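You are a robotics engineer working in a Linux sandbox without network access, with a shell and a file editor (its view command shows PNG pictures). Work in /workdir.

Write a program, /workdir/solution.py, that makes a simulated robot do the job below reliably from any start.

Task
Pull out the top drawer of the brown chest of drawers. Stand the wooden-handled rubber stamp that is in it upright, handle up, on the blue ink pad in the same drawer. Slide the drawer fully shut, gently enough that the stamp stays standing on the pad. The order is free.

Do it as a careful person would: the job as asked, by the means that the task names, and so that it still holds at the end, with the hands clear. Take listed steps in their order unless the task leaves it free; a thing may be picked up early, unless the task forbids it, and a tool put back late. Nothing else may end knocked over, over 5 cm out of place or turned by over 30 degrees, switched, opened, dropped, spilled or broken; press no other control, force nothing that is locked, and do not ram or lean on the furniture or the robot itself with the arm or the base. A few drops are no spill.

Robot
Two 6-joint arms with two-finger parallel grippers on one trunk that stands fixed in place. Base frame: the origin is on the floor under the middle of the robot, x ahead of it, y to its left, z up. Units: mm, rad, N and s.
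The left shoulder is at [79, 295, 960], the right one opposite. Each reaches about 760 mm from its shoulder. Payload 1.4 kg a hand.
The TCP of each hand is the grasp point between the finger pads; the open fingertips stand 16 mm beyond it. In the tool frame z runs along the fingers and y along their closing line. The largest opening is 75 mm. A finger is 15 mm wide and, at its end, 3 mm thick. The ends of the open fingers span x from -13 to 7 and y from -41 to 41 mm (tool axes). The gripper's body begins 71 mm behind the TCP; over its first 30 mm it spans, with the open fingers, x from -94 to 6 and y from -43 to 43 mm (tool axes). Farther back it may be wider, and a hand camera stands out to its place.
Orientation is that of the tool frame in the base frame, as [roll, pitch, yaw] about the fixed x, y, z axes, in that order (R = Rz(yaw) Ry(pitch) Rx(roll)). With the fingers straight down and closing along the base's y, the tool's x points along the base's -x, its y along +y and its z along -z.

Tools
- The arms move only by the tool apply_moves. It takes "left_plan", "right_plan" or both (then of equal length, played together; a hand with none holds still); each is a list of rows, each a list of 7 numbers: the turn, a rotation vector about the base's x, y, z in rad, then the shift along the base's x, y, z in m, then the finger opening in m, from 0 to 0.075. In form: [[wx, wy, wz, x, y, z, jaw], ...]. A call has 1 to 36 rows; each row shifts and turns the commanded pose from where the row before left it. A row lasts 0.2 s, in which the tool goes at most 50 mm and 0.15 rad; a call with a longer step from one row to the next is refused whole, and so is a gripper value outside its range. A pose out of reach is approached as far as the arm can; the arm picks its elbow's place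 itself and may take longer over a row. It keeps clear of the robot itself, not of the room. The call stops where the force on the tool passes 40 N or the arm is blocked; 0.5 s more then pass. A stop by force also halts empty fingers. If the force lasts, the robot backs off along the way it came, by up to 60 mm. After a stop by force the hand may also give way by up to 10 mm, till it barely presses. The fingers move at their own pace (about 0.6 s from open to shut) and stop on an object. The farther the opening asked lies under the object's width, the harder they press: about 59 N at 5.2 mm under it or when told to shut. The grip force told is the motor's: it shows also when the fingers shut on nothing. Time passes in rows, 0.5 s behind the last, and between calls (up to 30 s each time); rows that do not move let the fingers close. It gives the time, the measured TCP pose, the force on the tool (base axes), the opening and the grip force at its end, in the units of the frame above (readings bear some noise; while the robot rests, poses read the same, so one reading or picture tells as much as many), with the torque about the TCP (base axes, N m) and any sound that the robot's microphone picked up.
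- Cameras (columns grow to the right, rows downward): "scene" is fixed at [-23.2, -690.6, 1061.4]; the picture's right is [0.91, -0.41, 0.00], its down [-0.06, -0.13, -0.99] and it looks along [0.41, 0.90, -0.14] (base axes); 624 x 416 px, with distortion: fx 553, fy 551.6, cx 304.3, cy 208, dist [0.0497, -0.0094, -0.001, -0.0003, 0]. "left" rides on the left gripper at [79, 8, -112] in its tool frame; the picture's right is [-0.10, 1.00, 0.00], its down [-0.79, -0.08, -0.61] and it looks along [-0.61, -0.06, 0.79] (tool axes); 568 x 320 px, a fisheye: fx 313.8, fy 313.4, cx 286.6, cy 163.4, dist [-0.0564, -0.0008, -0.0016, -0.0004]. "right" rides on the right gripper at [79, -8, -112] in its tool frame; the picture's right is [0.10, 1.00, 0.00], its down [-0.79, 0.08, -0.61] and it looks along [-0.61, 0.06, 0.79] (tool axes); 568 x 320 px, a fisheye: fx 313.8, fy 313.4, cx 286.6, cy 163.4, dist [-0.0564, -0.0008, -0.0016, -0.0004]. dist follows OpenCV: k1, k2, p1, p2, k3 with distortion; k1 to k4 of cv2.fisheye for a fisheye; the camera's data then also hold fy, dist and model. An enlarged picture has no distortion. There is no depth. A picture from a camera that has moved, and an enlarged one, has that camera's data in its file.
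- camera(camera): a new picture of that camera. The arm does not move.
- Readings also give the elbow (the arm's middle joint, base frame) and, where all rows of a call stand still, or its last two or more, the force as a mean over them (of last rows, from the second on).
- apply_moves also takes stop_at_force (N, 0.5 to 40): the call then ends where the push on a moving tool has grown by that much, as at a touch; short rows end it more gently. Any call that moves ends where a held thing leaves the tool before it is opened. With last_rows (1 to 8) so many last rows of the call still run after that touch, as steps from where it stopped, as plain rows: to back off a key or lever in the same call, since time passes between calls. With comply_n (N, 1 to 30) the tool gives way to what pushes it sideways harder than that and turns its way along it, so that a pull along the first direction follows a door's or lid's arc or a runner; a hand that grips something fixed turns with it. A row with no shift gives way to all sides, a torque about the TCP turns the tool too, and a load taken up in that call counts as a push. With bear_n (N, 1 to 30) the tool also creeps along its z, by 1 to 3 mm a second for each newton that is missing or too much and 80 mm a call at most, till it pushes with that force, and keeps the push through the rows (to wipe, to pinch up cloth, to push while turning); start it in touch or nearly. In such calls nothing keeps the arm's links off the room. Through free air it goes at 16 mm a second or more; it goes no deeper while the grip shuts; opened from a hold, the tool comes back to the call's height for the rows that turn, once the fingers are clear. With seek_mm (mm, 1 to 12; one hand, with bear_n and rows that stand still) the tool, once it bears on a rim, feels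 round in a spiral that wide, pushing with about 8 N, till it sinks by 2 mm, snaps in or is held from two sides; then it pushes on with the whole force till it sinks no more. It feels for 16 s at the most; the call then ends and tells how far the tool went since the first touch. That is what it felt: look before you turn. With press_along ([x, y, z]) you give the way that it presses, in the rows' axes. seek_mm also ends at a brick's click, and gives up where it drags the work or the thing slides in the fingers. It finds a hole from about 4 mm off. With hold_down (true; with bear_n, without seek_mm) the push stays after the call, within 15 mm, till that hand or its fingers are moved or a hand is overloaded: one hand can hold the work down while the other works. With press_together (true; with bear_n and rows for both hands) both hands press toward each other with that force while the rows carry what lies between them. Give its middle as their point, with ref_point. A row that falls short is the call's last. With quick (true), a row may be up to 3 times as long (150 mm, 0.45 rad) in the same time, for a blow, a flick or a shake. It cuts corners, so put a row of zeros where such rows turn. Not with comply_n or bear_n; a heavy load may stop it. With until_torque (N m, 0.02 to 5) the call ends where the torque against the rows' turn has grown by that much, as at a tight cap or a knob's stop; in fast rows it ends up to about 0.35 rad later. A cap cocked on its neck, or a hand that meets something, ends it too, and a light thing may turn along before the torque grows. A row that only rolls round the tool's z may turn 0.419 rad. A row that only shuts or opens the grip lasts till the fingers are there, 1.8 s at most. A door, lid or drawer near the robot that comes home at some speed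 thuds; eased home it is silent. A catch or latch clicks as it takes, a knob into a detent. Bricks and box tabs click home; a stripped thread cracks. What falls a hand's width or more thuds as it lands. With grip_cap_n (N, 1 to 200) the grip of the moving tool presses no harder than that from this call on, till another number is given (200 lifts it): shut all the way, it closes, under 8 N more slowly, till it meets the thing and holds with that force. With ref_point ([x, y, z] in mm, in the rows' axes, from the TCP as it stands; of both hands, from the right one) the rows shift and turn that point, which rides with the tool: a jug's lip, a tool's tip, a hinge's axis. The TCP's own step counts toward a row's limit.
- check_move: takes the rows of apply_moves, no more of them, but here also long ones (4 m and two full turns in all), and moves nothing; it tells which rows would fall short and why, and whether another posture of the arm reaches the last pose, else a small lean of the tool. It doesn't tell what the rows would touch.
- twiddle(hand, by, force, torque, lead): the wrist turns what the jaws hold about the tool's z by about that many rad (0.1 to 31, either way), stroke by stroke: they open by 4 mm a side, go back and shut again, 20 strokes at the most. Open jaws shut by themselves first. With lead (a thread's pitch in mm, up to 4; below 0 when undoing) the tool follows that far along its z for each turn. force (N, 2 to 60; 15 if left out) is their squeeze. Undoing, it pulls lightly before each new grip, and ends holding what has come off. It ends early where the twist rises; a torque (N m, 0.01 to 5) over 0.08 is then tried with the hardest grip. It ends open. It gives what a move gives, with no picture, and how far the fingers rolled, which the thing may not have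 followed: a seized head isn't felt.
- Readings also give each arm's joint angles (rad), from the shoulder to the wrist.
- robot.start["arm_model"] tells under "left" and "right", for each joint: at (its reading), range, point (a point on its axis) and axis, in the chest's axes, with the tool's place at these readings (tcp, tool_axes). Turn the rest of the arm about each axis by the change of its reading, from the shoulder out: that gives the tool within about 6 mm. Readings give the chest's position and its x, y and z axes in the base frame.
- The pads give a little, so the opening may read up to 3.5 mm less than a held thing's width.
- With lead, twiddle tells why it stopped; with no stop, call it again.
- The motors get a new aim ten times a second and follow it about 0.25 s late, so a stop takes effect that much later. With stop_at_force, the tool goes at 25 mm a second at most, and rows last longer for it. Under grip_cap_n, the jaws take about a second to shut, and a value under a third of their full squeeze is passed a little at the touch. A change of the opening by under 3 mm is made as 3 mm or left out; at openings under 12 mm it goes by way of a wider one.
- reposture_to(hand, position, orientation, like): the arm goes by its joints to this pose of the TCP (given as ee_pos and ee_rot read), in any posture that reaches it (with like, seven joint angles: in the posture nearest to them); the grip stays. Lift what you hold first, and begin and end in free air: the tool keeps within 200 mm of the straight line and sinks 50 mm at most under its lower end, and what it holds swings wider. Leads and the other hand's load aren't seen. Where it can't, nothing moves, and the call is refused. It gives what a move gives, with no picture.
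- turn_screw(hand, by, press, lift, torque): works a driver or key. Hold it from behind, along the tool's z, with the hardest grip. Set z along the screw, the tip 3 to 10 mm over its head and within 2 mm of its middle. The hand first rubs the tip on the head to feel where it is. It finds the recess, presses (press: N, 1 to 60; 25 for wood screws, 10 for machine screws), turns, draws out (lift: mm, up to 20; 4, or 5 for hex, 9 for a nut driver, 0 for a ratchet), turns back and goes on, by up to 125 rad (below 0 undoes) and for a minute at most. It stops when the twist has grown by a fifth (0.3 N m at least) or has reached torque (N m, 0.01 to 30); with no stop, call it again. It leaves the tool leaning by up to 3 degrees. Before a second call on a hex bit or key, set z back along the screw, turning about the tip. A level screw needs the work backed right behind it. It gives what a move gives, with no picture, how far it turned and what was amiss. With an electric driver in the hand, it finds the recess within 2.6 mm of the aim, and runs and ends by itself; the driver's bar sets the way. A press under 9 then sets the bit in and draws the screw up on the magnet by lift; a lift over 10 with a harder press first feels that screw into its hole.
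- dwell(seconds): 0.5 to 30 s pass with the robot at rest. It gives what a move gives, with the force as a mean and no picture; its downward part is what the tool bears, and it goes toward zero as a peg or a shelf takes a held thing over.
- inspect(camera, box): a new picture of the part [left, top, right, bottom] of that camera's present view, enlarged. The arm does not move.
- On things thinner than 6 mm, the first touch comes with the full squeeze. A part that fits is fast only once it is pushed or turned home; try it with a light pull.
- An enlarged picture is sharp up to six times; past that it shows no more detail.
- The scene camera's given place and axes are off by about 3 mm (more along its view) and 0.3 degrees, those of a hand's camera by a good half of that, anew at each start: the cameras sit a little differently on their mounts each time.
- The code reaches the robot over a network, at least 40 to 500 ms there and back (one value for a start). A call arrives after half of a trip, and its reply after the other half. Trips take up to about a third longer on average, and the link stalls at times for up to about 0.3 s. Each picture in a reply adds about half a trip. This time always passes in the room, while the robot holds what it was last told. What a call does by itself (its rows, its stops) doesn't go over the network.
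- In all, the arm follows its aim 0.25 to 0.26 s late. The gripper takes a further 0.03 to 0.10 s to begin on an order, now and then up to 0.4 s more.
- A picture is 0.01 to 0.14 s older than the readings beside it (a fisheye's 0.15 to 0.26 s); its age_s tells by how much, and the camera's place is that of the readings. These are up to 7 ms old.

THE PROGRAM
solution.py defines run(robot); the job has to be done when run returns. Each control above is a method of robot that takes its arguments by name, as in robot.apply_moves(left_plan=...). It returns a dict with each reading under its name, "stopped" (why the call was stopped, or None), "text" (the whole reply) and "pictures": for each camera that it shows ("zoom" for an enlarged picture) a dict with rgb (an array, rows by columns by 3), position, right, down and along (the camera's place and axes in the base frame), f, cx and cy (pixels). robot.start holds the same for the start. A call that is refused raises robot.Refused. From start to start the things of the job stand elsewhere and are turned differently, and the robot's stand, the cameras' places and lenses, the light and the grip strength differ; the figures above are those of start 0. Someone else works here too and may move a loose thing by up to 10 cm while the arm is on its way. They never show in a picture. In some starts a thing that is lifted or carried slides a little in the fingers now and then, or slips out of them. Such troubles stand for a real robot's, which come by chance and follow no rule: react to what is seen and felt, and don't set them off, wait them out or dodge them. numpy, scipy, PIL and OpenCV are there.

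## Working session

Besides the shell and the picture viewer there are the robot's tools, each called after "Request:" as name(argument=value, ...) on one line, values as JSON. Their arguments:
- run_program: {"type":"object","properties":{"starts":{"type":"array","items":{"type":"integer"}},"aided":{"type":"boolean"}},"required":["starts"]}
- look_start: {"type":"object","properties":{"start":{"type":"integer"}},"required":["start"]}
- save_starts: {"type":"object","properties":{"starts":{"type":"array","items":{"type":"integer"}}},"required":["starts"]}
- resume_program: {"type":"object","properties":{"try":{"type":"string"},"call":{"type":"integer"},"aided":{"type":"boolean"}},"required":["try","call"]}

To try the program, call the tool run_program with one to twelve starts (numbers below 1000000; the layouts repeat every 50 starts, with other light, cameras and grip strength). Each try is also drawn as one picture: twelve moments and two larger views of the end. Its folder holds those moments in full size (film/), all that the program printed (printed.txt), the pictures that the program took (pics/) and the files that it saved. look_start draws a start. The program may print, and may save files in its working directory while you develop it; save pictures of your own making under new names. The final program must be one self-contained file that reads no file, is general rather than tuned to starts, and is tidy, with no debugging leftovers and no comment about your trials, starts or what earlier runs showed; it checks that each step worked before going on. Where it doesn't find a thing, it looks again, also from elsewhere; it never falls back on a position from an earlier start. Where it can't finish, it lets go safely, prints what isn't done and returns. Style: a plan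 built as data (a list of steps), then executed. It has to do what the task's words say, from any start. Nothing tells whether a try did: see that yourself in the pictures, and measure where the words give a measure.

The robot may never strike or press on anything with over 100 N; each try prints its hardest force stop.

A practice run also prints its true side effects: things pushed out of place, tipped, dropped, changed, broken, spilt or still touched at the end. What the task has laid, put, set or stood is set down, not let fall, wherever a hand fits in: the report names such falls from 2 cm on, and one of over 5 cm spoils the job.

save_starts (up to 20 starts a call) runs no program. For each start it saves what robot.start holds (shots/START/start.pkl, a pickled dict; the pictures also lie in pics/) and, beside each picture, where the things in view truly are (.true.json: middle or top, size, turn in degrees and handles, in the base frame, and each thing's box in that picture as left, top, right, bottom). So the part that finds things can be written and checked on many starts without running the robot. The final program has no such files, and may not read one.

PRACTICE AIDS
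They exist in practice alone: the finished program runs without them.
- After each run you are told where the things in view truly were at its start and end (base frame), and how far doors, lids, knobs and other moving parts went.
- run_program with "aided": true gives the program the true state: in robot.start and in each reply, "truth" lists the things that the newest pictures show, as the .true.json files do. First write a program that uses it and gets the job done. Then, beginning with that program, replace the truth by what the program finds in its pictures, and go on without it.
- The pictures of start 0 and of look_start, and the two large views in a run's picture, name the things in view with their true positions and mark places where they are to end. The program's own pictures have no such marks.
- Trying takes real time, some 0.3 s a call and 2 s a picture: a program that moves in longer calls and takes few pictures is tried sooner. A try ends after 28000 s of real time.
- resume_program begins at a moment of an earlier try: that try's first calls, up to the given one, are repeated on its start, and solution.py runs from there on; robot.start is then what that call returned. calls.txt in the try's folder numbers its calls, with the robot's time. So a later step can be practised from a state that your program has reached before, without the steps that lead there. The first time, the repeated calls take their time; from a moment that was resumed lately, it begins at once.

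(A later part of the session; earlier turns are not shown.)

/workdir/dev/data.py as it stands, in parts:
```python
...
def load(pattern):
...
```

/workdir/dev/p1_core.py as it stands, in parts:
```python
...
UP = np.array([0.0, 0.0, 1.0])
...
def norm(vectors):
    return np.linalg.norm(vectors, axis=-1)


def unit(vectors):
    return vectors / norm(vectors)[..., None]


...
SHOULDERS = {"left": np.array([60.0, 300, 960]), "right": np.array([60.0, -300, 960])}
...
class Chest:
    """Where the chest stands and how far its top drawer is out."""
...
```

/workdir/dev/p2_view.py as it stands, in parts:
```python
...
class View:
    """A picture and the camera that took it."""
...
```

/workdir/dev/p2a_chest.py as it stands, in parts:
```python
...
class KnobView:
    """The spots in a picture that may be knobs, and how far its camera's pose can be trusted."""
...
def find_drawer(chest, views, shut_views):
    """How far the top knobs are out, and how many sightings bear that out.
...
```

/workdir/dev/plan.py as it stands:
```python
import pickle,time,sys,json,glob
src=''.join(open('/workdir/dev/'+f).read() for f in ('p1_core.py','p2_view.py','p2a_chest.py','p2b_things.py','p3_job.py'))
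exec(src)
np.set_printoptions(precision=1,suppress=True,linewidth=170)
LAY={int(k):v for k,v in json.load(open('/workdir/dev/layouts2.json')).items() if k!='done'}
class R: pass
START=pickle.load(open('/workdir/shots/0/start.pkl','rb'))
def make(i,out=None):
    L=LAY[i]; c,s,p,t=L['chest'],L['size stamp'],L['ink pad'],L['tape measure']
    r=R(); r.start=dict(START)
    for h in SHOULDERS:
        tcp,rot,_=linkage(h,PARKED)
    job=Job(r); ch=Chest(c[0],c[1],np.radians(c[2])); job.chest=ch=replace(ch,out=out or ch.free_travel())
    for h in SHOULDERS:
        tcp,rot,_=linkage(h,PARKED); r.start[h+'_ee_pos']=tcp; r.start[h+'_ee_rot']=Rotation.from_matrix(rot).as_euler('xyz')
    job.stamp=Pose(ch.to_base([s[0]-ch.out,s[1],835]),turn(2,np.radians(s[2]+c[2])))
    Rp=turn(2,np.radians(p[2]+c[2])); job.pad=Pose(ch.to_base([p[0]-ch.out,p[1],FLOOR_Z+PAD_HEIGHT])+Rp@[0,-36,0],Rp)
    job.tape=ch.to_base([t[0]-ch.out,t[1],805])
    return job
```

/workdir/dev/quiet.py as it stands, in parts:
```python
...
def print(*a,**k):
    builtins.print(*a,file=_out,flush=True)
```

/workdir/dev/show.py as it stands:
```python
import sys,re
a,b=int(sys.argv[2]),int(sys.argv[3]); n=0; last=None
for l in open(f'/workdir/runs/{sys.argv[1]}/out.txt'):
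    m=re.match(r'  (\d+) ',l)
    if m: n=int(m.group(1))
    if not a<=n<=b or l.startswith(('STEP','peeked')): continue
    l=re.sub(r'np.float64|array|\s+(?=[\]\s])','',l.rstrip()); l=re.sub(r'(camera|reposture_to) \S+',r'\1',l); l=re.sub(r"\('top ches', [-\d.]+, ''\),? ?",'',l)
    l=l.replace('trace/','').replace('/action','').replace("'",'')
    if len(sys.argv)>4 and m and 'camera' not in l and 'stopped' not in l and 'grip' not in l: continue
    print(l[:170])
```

```bash
cd /workdir; python dev/show.py 041_start531 5 62 | cut -c1-165
```

```text
 5 camera []
STATE [585.3 -7. -1.6 0.] False
hold knob left [ 2. 201. 829.] [ 0.9 -0. -0.4] 157.20833333333331
 6 t=18 l travel/come_near n=18 at [524.6 195.8 861.9] off [-0.9 0. 0.] F [0.3 0.2 1.8] w 75.0
 7 camera []
 8 t=22 l glide/take_drawer n=11 at [591.4 196.3 838.9] off [-1.6 -0.9 2.8] F [-5.6 0.1 2.3] w 75.0
 9 t=24 l grip/take_drawer/move_drawer n=2 at [591.4 201.3 837.7] off [-1.6 4.1 1.6] F [-8.2 0.8 3.4] w 33.8
 10 t=28 l slide/move_drawer/open_drawer n=15 at [546.9 198.8 837.3] off [-46.1 1.6 1.2] F [15.6 -3. 0.] w 33.8
 11 t=31 l slide/move_drawer/open_drawer n=9 at [500.7 198.2 836.6] off [-92.3 1. 0.5] F [15.3 -3.6 -0.1] w 33.8
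 12 t=33 l slide/move_drawer/open_drawer n=9 at [451.2 198.4 834.5] off [-141.8 1.2 -1.6] F [14.5 -5.2 0.3] w 33.8
 13 t=35 l slide/move_drawer/open_drawer n=3 at [434.8 198.1 834.6] off [-158.2 0.9 -1.5] F [16.5 -5.1 0.1] w 33.8
 14 t=37 l relax/move_drawer/open_drawer n=6 at [438.2 197.7 837.5] off [-154.8 0.5 1.4] F [ 1.6 -1.2 1.5] w 33.8
 15 t=38 l grip/release/move_drawer n=2 at [437. 198.9 835.4] off [-1.2 1.2 -2.1] F [ 1.3 -0.5 1.8] w 74.7
 16 t=41 l glide/release n=7 at [391.5 201.8 855.9] off [-0.6 0.5 -1.4] F [ 3.3 -0.6 -2.3] w 74.7
hold rim right [ 41.5 -200. 892.] [ 0.1 -0. -1.] 334.95997204993796
 17 t=47 l park/travel n=19 at [ 223. 299.3 1071.3] off [-2.6 -0.7 2.7] F [ 0.4 -2.1 2.7] w 74.7
 18 t=52 r travel/come_near n=18 at [ 463.2 -204.3 989.6] off [ 0.5 -0.7 1.] F [-7.1 -1.5 -2.3] w 75.0
 19 t=56 r glide/take_drawer n=14 at [ 471.5 -203.3 892.] off [ 0.3 0.5 -0.] F [-0.6 0.1 1.3] w 75.0
 20 t=57 r grip/take_drawer/move_drawer n=2 at [ 474.7 -203.5 890.8] off [ 3.5 0.3 -1.2] F [0. 1.3 1.4] w 31.5
 21 t=61 r slide/move_drawer/open_drawer n=16 at [ 435.5 -202.1 890.3] off [-35.7 1.7 -1.7] F [19.8 0.1 0.9] w 32.0
 22 t=64 r slide/move_drawer/open_drawer n=9 at [ 395.4 -202.4 890.] off [-75.8 1.4 -2.] F [17.2 -1. 2.2] w 32.0
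 23 t=66 r slide/move_drawer/open_drawer n=9 at [ 355.4 -202.5 890.1] off [-115.8 1.3 -1.9] F [16.9 -2.5 1.9] w 32.0
 24 t=69 r slide/move_drawer/open_drawer n=9 at [ 309.6 -202.6 890.2] off [-161.6 1.2 -1.8] F [18.3 -5.8 2.6] w 31.8
 25 t=71 r slide/move_drawer/open_drawer n=3 at [ 295.7 -203.6 890.3] off [-175.5 0.2 -1.7] F [15.5 -3.5 2.9] w 31.8
 26 t=73 r relax/move_drawer/open_drawer n=9 at [ 300.8 -203.6 891.1] off [-170.4 0.2 -0.9] F [-1.6 -0.2 0.1] w 31.7
 27 t=75 r grip/release/move_drawer n=2 at [ 298.1 -203.9 890.4] off [-2.7 -0.3 -0.7] F [-1.8 -0.2 0.1] w 75.0
 28 t=78 r glide/release n=9 at [ 292.1 -203.8 960.6] off [ 0.8 -0.8 -1.5] F [ 0.2 0. -1.8] w 75.0
hold rim right [ 41.5 -200. 892.] [-0. -0. -1.] 342.0778529201691
 29 t=81 r travel/come_near n=5 at [ 299.3 -199.8 986.5] off [-1.1 -0.7 -2.5] F [-2.4 0.5 -2.4] w 75.0
 30 t=85 r glide/take_drawer n=13 at [ 300.1 -198.2 888.7] off [-0.3 0.9 -3.3] F [1.8 1.6 1.1] w 75.0
 31 t=86 r grip/take_drawer/move_drawer n=2 at [ 301.3 -198.3 888.7] off [ 0.9 0.8 -3.3] F [-2. 0.3 -0.4] w 30.1
 32 t=89 r slide/move_drawer/open_drawer n=10 at [ 295.9 -197.9 888.2] off [-4.5 1.2 -3.8] F [18.2 2.3 -0.2] w 30.2
 33 t=91 r slide/move_drawer/open_drawer n=3 at [ 294.4 -197.8 887.9] off [-6. 1.3 -4.1] F [16.4 -1.1 1.4] w 30.2
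 34 t=93 r relax/move_drawer/open_drawer n=7 at [ 298.7 -198.4 888.5] off [-1.7 0.7 -3.5] F [ 0.5 1. -0.4] w 30.2
 35 t=95 r grip/release/move_drawer n=2 at [ 296.9 -198.6 888.] off [-1.8 -0.2 -0.5] F [1.7 1. 0.2] w 74.9
 36 t=98 r glide/release n=9 at [ 295.4 -202.1 958.3] off [-0.5 -2.7 -1.7] F [-1.3 0.4 -2.] w 74.9
hold rim right [ 41.5 -200. 892.] [-0. -0. -1.] 342.0610272901404
 37 t=101 r travel/come_near n=2 at [ 298.9 -201.9 986.4] off [-1.9 -2.8 -2.6] F [-3.2 -0.6 -2.3] w 74.9
 38 t=102 r settle/come_near/take_drawer n=2 at [ 301.5 -198. 988.4] off [ 0.7 1.1 -0.6] F [-3.5 -1.3 -2.7] w 74.9
 39 t=106 r glide/take_drawer n=14 at [ 301. -200.7 889.7] off [ 0.2 -1.6 -2.3] F [-0.4 -0.8 0.5] w 74.9
 40 t=107 r grip/take_drawer/move_drawer n=2 at [ 299.1 -200.5 888.2] off [-1.7 -1.4 -3.8] F [-0.3 -2.8 1.2] w 30.1
 41 t=110 r slide/move_drawer/open_drawer n=11 at [ 294. -200.8 887.3] off [-6.8 -1.7 -4.7] F [16.6 -1.1 2.2] w 30.2
 42 t=112 r slide/move_drawer/open_drawer n=3 at [ 293. -200.9 887.5] off [-7.8 -1.8 -4.5] F [15.8 -0.6 5.] w 30.2
 43 t=114 r slide/move_drawer/open_drawer n=3 at [ 290.9 -201.2 887.5] off [-9.9 -2.1 -4.5] F [15.9 0.1 3.7] w 30.2
 44 t=116 r relax/move_drawer/open_drawer n=7 at [ 295.8 -201.8 887.8] off [-5. -2.7 -4.2] F [3.7 4.3 1.4] w 30.2
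 45 t=118 r grip/release/move_drawer n=2 at [ 291. -202.9 884.8] off [-4.8 -1.1 -3.] F [ 1.6 1.2 -0.8] w 74.9
 46 t=120 r glide/release n=9 at [ 291.7 -204.7 955.7] off [ 1.1 -1.2 -1.1] F [ 0.6 -0.4 -2.4] w 74.9
hold rim right [ 41.5 -200. 892.] [-0. -0. -1.] 342.0719581496332
 47 t=124 r travel/come_near n=3 at [ 301.3 -201. 986.3] off [ 0.7 -1.9 -2.7] F [-2. -1.2 -0.3] w 74.9
 48 t=125 r settle/come_near/take_drawer n=2 at [ 300.3 -198.6 988.6] off [-0.3 0.5 -0.4] F [ 0.5 -0.4 -1.6] w 74.9
 49 t=129 r glide/take_drawer n=14 at [ 301.6 -200.6 889.7] off [ 1. -1.5 -2.3] F [-0.3 0.7 1.7] w 74.9
 50 t=131 r grip/take_drawer/move_drawer n=2 at [ 296.3 -200.7 888.8] off [-4.3 -1.6 -3.2] F [-0.4 1.2 2.8] w 30.2
 51 t=134 r slide/move_drawer/open_drawer n=11 at [ 290.5 -200.5 888.2] off [-10.1 -1.4 -3.8] F [17. 0.5 2.] w 30.2
 52 t=135 r slide/move_drawer/open_drawer n=3 at [ 290.3 -200.7 888.2] off [-10.3 -1.6 -3.8] F [15.9 0.8 3.1] w 30.2
 53 t=137 r slide/move_drawer/open_drawer n=3 at [ 289.7 -200.6 888.1] off [-10.9 -1.5 -3.9] F [16.4 1.2 1.9] w 30.2
 54 t=139 r relax/move_drawer/open_drawer n=7 at [ 294.4 -200.3 888.4] off [-6.2 -1.2 -3.6] F [ 0. -0.3 2.6] w 30.1
 55 t=141 r grip/release/move_drawer n=2 at [ 294.3 -200.6 888.4] off [-0.1 -0.3 0.] F [0. 0.6 1.8] w 74.9
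 56 t=144 r glide/release n=9 at [ 293.7 -204.4 959.3] off [ 0.6 -2.5 -1.1] F [-0.8 1.3 -2.6] w 74.9
hold rim right [ 41.5 -200. 892.] [-0. -0. -1.] 342.0265600857037
 57 t=147 r travel/come_near n=2 at [ 304.1 -202. 986.8] off [ 2.4 -2.9 -2.2] F [-4.7 -1. -2.8] w 74.9
 58 t=148 r settle/come_near/take_drawer n=2 at [ 302.1 -198.1 987.8] off [ 0.4 1. -1.2] F [ 3.1 -0.8 1.8] w 74.9
 59 t=152 r glide/take_drawer n=13 at [ 302.5 -199.6 890.7] off [ 0.8 -0.5 -1.3] F [ 0.7 -1. 2.1] w 74.9
 60 t=153 r grip/take_drawer/move_drawer n=2 at [ 295. -199.5 888.9] off [-6.7 -0.4 -3.1] F [-1.7 -0.7 1.2] w 30.2
 61 t=156 r slide/move_drawer/open_drawer n=11 at [ 287.7 -199.6 888.5] off [-14. -0.5 -3.5] F [17. -0.9 1.5] w 30.1
 62 t=158 r slide/move_drawer/open_drawer n=3 at [ 285.9 -199.8 888.6] off [-15.8 -0.7 -3.4] F [15.5 -1.3 1.5] w 30.1
```

```bash
cd /workdir; grep -n "Could\|^move\|^STATE\|^RESULT" runs/041_start537/out.txt | cut -c1-150 | sed 's/array//g' | head -24
```

```text
7:STATE [684.  -62.8  -1.4   0. ] False
47:STATE [684.  -62.8  -1.4 343. ] False
63:STATE [684.  -62.8  -1.4 343. ] (([-129.7, -104.1,  835. ]), -18) (([-56.5, 221.2, 782.5]), 45) [ -89.8 -198.9  805. ]
65:move left pad z [ 0.5 -0.7 -0.5] [ 0.8  0.4 -0.5] [-56.5 221.2 848.5] 19
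79:STATE [684.  -62.8  -1.4 343. ] (([-138.6, -116. ,  879.8]), -21) (([-56.5, 221.2, 782.5]), 45) [ -89.8 -198.9  805. ]
81:move left pad z [ 0.4 -0.7 -0.5] [ 0.8  0.4 -0.5] [-56.5 221.2 848.5] 19
87:move left pad z [ 0.8 -0.3 -0.5] [ 0.8  0.3 -0.5] [-54.6 233.1 848.5] 19
105:STATE [684.  -62.8  -1.4 343. ] (([-54.6, 233.1, 848.5]), 65) (([-54.6, 233.1, 782.5]), 46) [ -89.8 -198.9  805. ]
111:STATE [684.  -62.8  -1.4 343. ] (([-22.3, 233.4, 848.5]), 67) (([-50.2, 229.7, 782.5]), 44) [ -89.8 -198.9  805. ]
112:RESULT [ 22.3 -17.2] 8.7
114:Could not see that its sole is within the felt: the stamp is too near the felt's edge.
117:move left pad z [ 0.9  0.1 -0.5] [ 0.8 -0.2 -0.5] [-50.2 229.7 848.5] 0
128:Could not pick up the stamp: the stamp has moved.
147:STATE [684.  -62.8  -1.4 343. ] (([ -1. , 233.4, 835. ]), 69) (([-46.8, 194.1, 782.5]), 135) [ -95.7 -254.4  805. ]
149:move left pad z [ 0.9 -0.2 -0.5] [ 0.7  0.5 -0.5] [-46.8 194.1 848.5] -19
153:move left pad z [ 0.9 -0.  -0.3] [ 0.7  0.7 -0.3] [-46.8 194.1 848.5] -19
161:Could not pick up the stamp: the left arm was stopped (stopped in row 7 (left hand): the force on the tool passed its limit at 48 N (the readings 
180:STATE [684.  -62.8  -1.4 343. ] (([ -8.4, 221.9, 835. ]), 69) (([-54.4, 226. , 782.5]), 44) [ -80.  -240.4  805. ]
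182:move left pad z [ 0.9  0.  -0.5] [ 0.8 -0.4 -0.5] [-54.4 226.  848.5] 0
186:move left pad z [ 0.9  0.2 -0.3] [ 0.9 -0.2 -0.3] [-54.4 226.  848.5] 0
195:Could not pick up the stamp: the left arm was stopped (stopped in row 6 (left hand): the force on the tool passed its limit at 74 N (the readings 
215:STATE [684.  -62.8  -1.4 343. ] (([ -2.4, 220.2, 835. ]), 70) (([-48.6, 223. , 782.5]), 44) [ -89.3 -236.1  805. ]
217:move left pad z [ 0.9 -0.  -0.5] [ 0.8 -0.2 -0.5] [-48.6 223.  848.5] 10
224:move left pad z [ 0.9  0.1 -0.3] [ 0.9 -0.3 -0.3] [-48.6 223.  848.5] 0
```

```bash
cd /workdir; grep -n "Could\|^hold\|camera" runs/041_start531/out.txt | cut -c1-130 | sed -n 10,48p | grep -v "camera knob_views"; cat > dev/t71.py <<'E'
from plan import *
L=pickle.load(open('/workdir/runs/%s/log.pkl'%sys.argv[1],'rb'))
idx=[i for i,(t,r,s) in enumerate(L) if 'knob_views' in t and r.get('pictures') and not s['hand']]
def views(k): return [KnobView(View(L[i][1]['pictures'][c])) for i,c in zip(idx[3*k:3*k+3],('scene','left','right'))]
shut=views(0)
for k in range(1,len(idx)//3):
    ch=Chest(*L[idx[3*k]][2]['chest']); V=views(k)
    print(idx[3*k]+1,'belief',round(ch.out),'found',find_drawer(ch,V,shut),[find_drawer(ch,[v],[s]) for v,s in zip(V,shut)])
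E
cd dev; python t71.py 041_start531 | sed 's/np.float64//g' | cut -c1-220; python t71.py 039_start133 | sed 's/np.float64//g' | cut -c1-220
```

```text
65:hold rim right [  41.5 -200.   892. ] [-0. -0. -1.] 342.0265600857037
75:hold rim right [  41.5 -200.   892. ] [-0. -0. -1.] 342.0917529754063
86:hold rim right [  41.5 -200.   892. ] [-0. -0. -1.] 342.016849969714
97:hold rim right [  41.5 -200.   892. ] [-0. -0. -1.] 342.0922379469447
107:hold rim right [  41.5 -200.   892. ] [-0. -0. -1.] 342.0204509058097
118:hold rim right [  41.5 -200.   892. ] [-0. -0. -1.] 342.0870425573053
129:hold rim right [  41.5 -200.   892. ] [-0. -0. -1.] 342.0166542779633
143:hold rim right [  41.5 -200.   892. ] [-0. -0. -1.] 341.9617605074021
156:hold rim right [  41.5 -200.   892. ] [-0. -0. -1.] 341.91542993561063
172:hold rim right [  41.5 -200.   892. ] [-0. -0. -1.] 341.8690993638191
176:Could not pull out the top drawer: the right arm was stopped (stopped in row 13 (right hand): the force on the tool passed its
185:hold rim left [ 41.5  40.  892. ] [-0. -0. -1.] 343.0
189:Could not pull out the top drawer: something holds the left hand back.
198:hold rim left [ 41.5 120.  892. ] [-0. -0. -1.] 343.0
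202:Could not pull out the top drawer: something holds the left hand back.
211:hold rim right [  41.5 -120.   892. ] [ 0.  0. -1.] 343.0
214:Could not pull out the top drawer: something holds the right hand back.
223:hold rim right [ 41.5 -80.  892. ] [ 0.  0. -1.] 343.0
227:Could not pull out the top drawer: something holds the right hand back.
236:hold rim left [ 41.5 200.  892. ] [ 0.  0. -1.] 343.0
241:Could not pull out the top drawer: something holds the left hand back.
162 belief 316 found ((-10.0), (0.0)) [((-10.0), (0.0)), ((-10.0), (0.0)), ((-10.0), (0.0))]
172 belief 316 found ((-10.0), (0.0)) [((-10.0), (0.0)), ((-10.0), (0.0)), ((-10.0), (0.0))]
182 belief 316 found ((-10.0), (0.0)) [((-10.0), (0.0)), ((-10.0), (0.0)), ((-10.0), (0.0))]
191 belief 316 found ((-10.0), (0.0)) [((-10.0), (0.0)), ((-10.0), (0.0)), ((-10.0), (0.0))]
201 belief 316 found ((-10.0), (0.0)) [((-10.0), (0.0)), ((-10.0), (0.0)), ((-10.0), (0.0))]
20 belief 176 found ((83.0), (0.9999962960787323)) [((-10.0), (0.0)), ((83.0), (0.9999962960787323)), ((-10.0), (0.0))]
30 belief 176 found ((92.0), (1.900363969847781)) [((-10.0), (0.0)), ((87.0), (0.9999283931217676)), ((92.0), (0.9082569157296105))]
```

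```bash
cd /workdir; sed -n 82,160p runs/041_start537/out.txt | sed "s/array//g; s/('top ches', 343.0, ''), //; s#picture/look/##; s#/action##; s#trace/##" | grep -v "set_down\|park\|STEP" | cut -c1-175
```

```text
  56 t=157 l peek_at_pad/put_stamp n=16 at [581.4 -13.2 880.8] off [ -2.    1.7 -10.4] F [ 4.4 -4.9 -1.6] w 28.4  
  57 camera see_held_stamp/peek_at_pad/put_stamp [('size sta', [586.0, -5.0, 834.0], 2), ('ink pad', [643.0, 148.0, 777.0], 0)]
held m0.96 s0.91 o0.6 [ 0.6 -1.6 -1.2] [-2.1 -2.9  0.7]
follow ink pad m0.95 s0.46 o3.5 [ 2.1 11.9 17.7]
peeked
move left pad z [ 0.8 -0.3 -0.5] [ 0.8  0.3 -0.5] [-54.6 233.1 848.5] 19
  58 t=164 l put_stamp n=18 at [630.9 167.9 889.2] off [-1.4 -1.6 -3.3] F [-5.5  2.3 -0.6] w 28.4  
  59 camera see_held_stamp/put_stamp [('size sta', [635.0, 171.0, 846.0], 0), ('ink pad', [643.0, 148.0, 777.0], 0)]
held m0.97 s0.89 o0.5 [-2.4 -1.1  1. ] [0.4 0.  1.1]
follow ink pad m0.00 s0.00 o0.0 [0. 0. 0.]
  60 t=168 l glide/put_stamp n=3 at [632.8 169.1 888.7] off [-1.9 -1.5 -2.9] F [-4.7  2.4  0.1] w 28.4  
  61 t=169 l settle/put_stamp n=2 at [634.9 172.7 890.7] off [ 0.2  2.1 -0.9] F [ 0.5 -1.3 -0.8] w 28.4  
  62 t=170 l settle/put_stamp n=2 at [634.  170.7 890.7] off [-0.7  0.1 -0.9] F [-4.   3.  -1.1] w 28.4  
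  70 t=181 l relax/put_stamp n=2 at [637.  169.8 867.3] off [ 2.3 -0.8 10.7] F [-2.8  1.4 -0.4] w 28.4  
  71 t=182 l grip/release/put_stamp n=2 at [637.  169.8 867.3] off [-0.  0. -0.] F [-2.3  1.2 -0.1] w 66.4  
  72 t=184 l glide/release n=7 at [592.8 149.9 890.7] off [-0.6 -0.8 -4.2] F [ 3.3 -0.8 -2.1] w 66.4  
STATE [684.  -62.8  -1.4 343. ] (([-54.6, 233.1, 848.5]), 65) (([-54.6, 233.1, 782.5]), 46) [ -89.8 -198.9  805. ]
  73 t=190 l travel/face n=22 at [577.6 194.4 898.9] off [-2.4 -1.2  1.5] F [-7.5  0.4 -1. ] w 75.1  
  74 camera look_closely/check_stamp [('size sta', [643.0, 176.0, 823.0], 3), ('ink pad', [646.0, 148.0, 777.0], 0)]
follow stamp m0.94 s0.89 o4.5 [21.2  1.5 13. ]
follow ink pad m0.92 s0.72 o2.4 [-16.9  -5.    5.8]
STATE [684.  -62.8  -1.4 343. ] (([-22.3, 233.4, 848.5]), 67) (([-50.2, 229.7, 782.5]), 44) [ -89.8 -198.9  805. ]
RESULT [ 22.3 -17.2] 8.7
Could not see that its sole is within the felt: the stamp is too near the felt's edge.
move left pad z [ 0.9  0.1 -0.5] [ 0.8 -0.2 -0.5] [-50.2 229.7 848.5] 0
  76 t=205 l travel/come_near n=32 at [598.  159.9 888.5] off [ 2.5 -1.9  1.6] F [-0.7  0.4  0.7] w 66.1  
  77 t=206 l settle/come_near/take_stamp n=2 at [592.8 162.3 881.7] off [-2.7  0.5 -5.2] F [ 0.7  0.1 -0.8] w 66.1  
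  78 t=207 l settle/come_near/take_stamp n=2 at [595.1 159.9 885.3] off [-0.4 -1.9 -1.6] F [-0.6  0.8 -2.3] w 66.1  
  79 camera see_stamp/take_stamp [('size sta', [643.0, 176.0, 823.0], 3), ('ink pad', [646.0, 148.0, 777.0], 0)]
follow stamp m0.88 s0.72 o7.2 [ 0.1  2.7 18.6]
  80 t=210 l glide/take_stamp n=6 at [629.6 168.6 886.5] off [-0.3 -0.4  1. ] F [-4.4  1.9  1.4] w 66.1  
  81 t=212 l glide/take_stamp n=7 at [664.2 171.5 869. ] off [-0.1 -1.9  3.5] F [-5.8  1.7  1.1] w 66.1  
  82 t=214 l settle/take_stamp n=2 at [664.2 173.2 864.7] off [-0.1 -0.2 -0.8] F [-4.8  1.4  1.5] w 66.1  
  83 camera see_stamp/take_stamp [('size sta', [643.0, 176.0, 823.0], 3), ('ink pad', [646.0, 148.0, 777.0], 0)]
follow stamp m0.98 s0.87 o4.3 [-23.3   3.7  -0. ]
Could not pick up the stamp: the stamp has moved.
  84 t=216 l relax/let_go/run n=1 at [663.9 171.3 865.3] off [-0.4 -2.1 -0.2] F [ 2.4 -0.1 -0.2] w 66.1  
  85 t=217 l grip/release/let_go n=2 at [663.9 171.3 865.1] off [-0.   0.  -0.2] F [ 1.  -0.7  0.1] w 66.1  
  86 t=219 l glide/release n=7 at [614.  166.7 889.2] off [-2.7  1.2 -3.6] F [ 5.4 -0.7 -0.7] w 66.1  
  88 t=230 r travel/face n=12 at [ 374.4 -321.9  987.7] off [ 2.4 -0.4 -1.3] F [-0.8 -0.2  0.4] w 74.5  
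  89 camera survey/run [('size sta', [643.0, 176.0, 823.0], 3), ('ink pad', [646.0, 148.0, 777.0], 0)]
seen {'stamp': 'm0.75 s0.98 o0.5', 'ink pad': 'm0.82 s0.69 o0.9'}
  91 t=241 l travel/face n=12 at [525.7 246.4 944.9] off [ 0.2  0.9 -0.6] F [-4.5  0.1 -0.4] w 75.1  
  92 camera survey/run [('size sta', [643.0, 176.0, 823.0], 3), ('ink pad', [646.0, 148.0, 777.0], 0)]
seen {'stamp': 'm0.89 s0.95 o4.6', 'ink pad': 'm0.80 s0.85 o1.1'}
  93 t=251 l travel/face n=12 at [525.8 190.7 916.5] off [-0.5 -1.2  0.8] F [-0.5  0.  -0.1] w 75.1  
  94 camera look_closely/survey [('size sta', [643.0, 176.0, 823.0], 3), ('ink pad', [646.0, 148.0, 777.0], 0)]
seen {'stamp': 'm0.90 s0.67 o6.5', 'ink pad': 'm0.76 s0.81 o2.1'}
  95 t=258 l travel/face n=11 at [601.2 123.8 893.1] off [-3.2  1.6  2.9] F [-2.5  0.9  1.7] w 75.1  
  96 camera look_closely/survey [('size sta', [643.0, 176.0, 823.0], 3), ('ink pad', [646.0, 148.0, 777.0], 0)]
seen {'stamp': 'm0.83 s0.90 o3.1', 'ink pad': 'm0.87 s0.39 o2.7'}
STATE [684.  -62.8  -1.4 343. ] (([ -1. , 233.4, 835. ]), 69) (([-46.8, 194.1, 782.5]), 135) [ -95.7 -254.4  805. ]
move left pad z [ 0.9 -0.2 -0.5] [ 0.7  0.5 -0.5] [-46.8 194.1 848.5] -19
  97 t=269 l travel/come_near n=26 at [616.7 185.5 874.2] off [-0.8  1.1  0.8] F [-2.4  0.1  1.8] w 66.1  
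  98 camera see_stamp/take_stamp [('size sta', [643.0, 176.0, 823.0], 3), ('ink pad', [646.0, 148.0, 777.0], 0)]
follow stamp m0.66 s0.74 o9.9 [ 18.1 -18.5  22.4]
move left pad z [ 0.9 -0.  -0.3] [ 0.7  0.7 -0.3] [-46.8 194.1 848.5] -19
  99 t=277 l travel/come_near n=25 at [628.7 156.4 863.7] off [-0.2  0.5  3.5] F [-0.3  1.2  2. ] w 66.1  
  100 t=278 l settle/come_near/take_stamp n=2 at [627.5 155.1 859. ] off [-1.4 -0.8 -1.2] F [-2.6  2.3  2. ] w 66.1  
  101 camera see_stamp/take_stamp [('size sta', [643.0, 176.0, 823.0], 3), ('ink pad', [646.0, 148.0, 777.0], 0)]
follow stamp m0.62 s0.89 o8.8 [ 5.7 21.1 19.5]
  102 t=282 l glide/take_stamp n=8 at [671.  175.3 870.6] off [-1.1  0.1  4.5] F [-5.6  1.   0.8] w 66.1  
  103 t=284 l glide/take_stamp n=7 at [697. 176. 864.] off [-12.7   2.7  11.6] F [-0.1  0.6  0.5] w 66.1 stopped in row 7 (left hand): the force on the tool passed its limit a
  104 reposture_to command/glide/take_stamp [('size sta', [642.0, 176.0, 823.0], 3), ('ink pad', [646.0, 147.0, 777.0], 0)]
```

```bash
cd /workdir; grep -h -B3 "something holds the" runs/0[2-4]*/out.txt | grep -B1 -A0 "drawer: something" | grep -v "^--\|Could" | sed 's#trace/##' | cut -c1-150; echo; grep -B5 "drawer: something" runs/041_start542/out.txt | cut -c1-150; grep -A12 "drawer: something" runs/041_start542/out.txt | grep "hold r\|hold f"; grep -B4 "force on the tool" runs/041_start533/out.txt | head -5| cut -c1-170
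cat > dev/t72.py <<'E'
from plan import *
import re,os
rows=[]
for f in sorted(glob.glob('/workdir/runs/0[2-4]*_start*/log.pkl')):
    try: L=pickle.load(open(f,'rb'))
    except Exception: continue
    for i,(tag,r,st) in enumerate(L):
        if 'grip/take_stamp' in tag and i>1:
            h=st['hand'][0]; t=[t for t in L[i-1][1].get('truth',[]) if t['name']=='size stamp']
            if not t or t[0].get('tilt',0)>5 or abs(r[h+'_grip_width']-29)>4: continue
            r0=L[i-1][1]; tcp=np.array(r0[h+'_ee_pos']); rot=Rotation.from_euler('xyz',r0[h+'_ee_rot']).as_matrix()
            err=tcp+rot@[-3,0,2]-(np.array(t[0]['centre'])+27*UP)
            d=tcp-SHOULDERS[h]; rad=unit(d*[1,1,0])
            rows.append((f.split('/')[-2],h[0],norm(d[:2]),rot[:,2]@rad,err@rad,err@np.cross(UP,rad),err[2]))
pickle.dump(rows,open('sag.pkl','wb'))
A=np.array([r[2:] for r in rows]); print(len(A))
for lo in range(200,750,60):
    m=(A[:,0]>=lo)&(A[:,0]<lo+60)
    if m.any(): print(lo,m.sum(),'tilt',A[m,1].mean().round(2),'mean',A[m,2:].mean(0),'sd',A[m,2:].std(0))
E
cd dev; python t72.py
```

```text
  6 t=18 r travel/take_drawer n=23 at [493.4  64.3 869.1] off [  3.  -38.2  24.9] F [-13.2 -13.6  10.9] w 73.6  
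  7 t=19 r travel/take_drawer n=3 at [493.1  64.5 869.1] off [  2.7 -38.   24.9] F [-13.3 -12.9  11.3] w 73.6  
  8 t=21 r travel/take_drawer n=3 at [493.3  64.9 869.2] off [  2.9 -37.6  25. ] F [-12.  -13.2  10.5] w 73.6  
  9 t=22 r travel/take_drawer n=3 at [493.2  64.7 869.1] off [  2.8 -37.8  24.9] F [-12.3 -11.5  11. ] w 73.6  
  50 t=117 r settle/take_drawer/move_drawer n=2 at [398.8 -43.2 901.2] off [-8.3 -2.6  9.2] F [-9.8 -2.7 15.8] w 73.9  
  167 t=398 l glide/take_drawer n=10 at [311.9  40.8 941.1] off [-0.3  0.1 49.1] F [ 1.3 -2.7 24.1] w 74.6  
  177 t=423 l glide/take_drawer n=14 at [313.1 120.6 938.7] off [-1.3 -0.1 46.7] F [ 0.8 -2.1 27.7] w 74.6  
  186 t=446 r glide/take_drawer n=14 at [ 306.5 -120.3  937.8] off [-1.2 -1.1 45.8] F [ 0.6  1.  30.5] w 74.6  
  196 t=470 r glide/take_drawer n=12 at [307.5 -81.4 940.2] off [-1.3 -2.2 48.2] F [ 1.1  1.7 28.1] w 74.6  
  207 t=495 l glide/take_drawer n=14 at [314.6 199.  938.2] off [-2.  -1.6 46.2] F [ 2.3  5.8 34.8] w 74.7  

  121 t=277 l slide/ease_home/move_drawer n=5 at [591.2 -97.7 837.6] off [ 153.3 -151.3    7.6] F [-13.4  13.7  -2.2] w 0.0  
force -25.5 12.3
  122 t=278 l slide/ease_home/move_drawer n=5 at [ 594.3 -101.2  840. ] off [ 156.4 -154.8   10. ] F [-12.7  14.1  -2.5] w 0.0  
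force -25.4 7.7
  123 t=279 l slide/ease_home/move_drawer n=5 at [593.3 -98.  829.2] off [ 155.4 -151.6   -0.8] F [0.7 0.8 0.3] w 0.0 stopped in row 3 (left hand): the force on the tool Traceback (most recent call last):
  File "/workdir/dev/t72.py", line 11, in <module>
    r0=L[i-1][1]; tcp=np.array(r0[h+'_ee_pos']); rot=Rotation.from_euler('xyz',r0[h+'_ee_rot']).as_matrix()
                               ~~^^^^^^^^^^^^^
KeyError: 'left_ee_pos'
```

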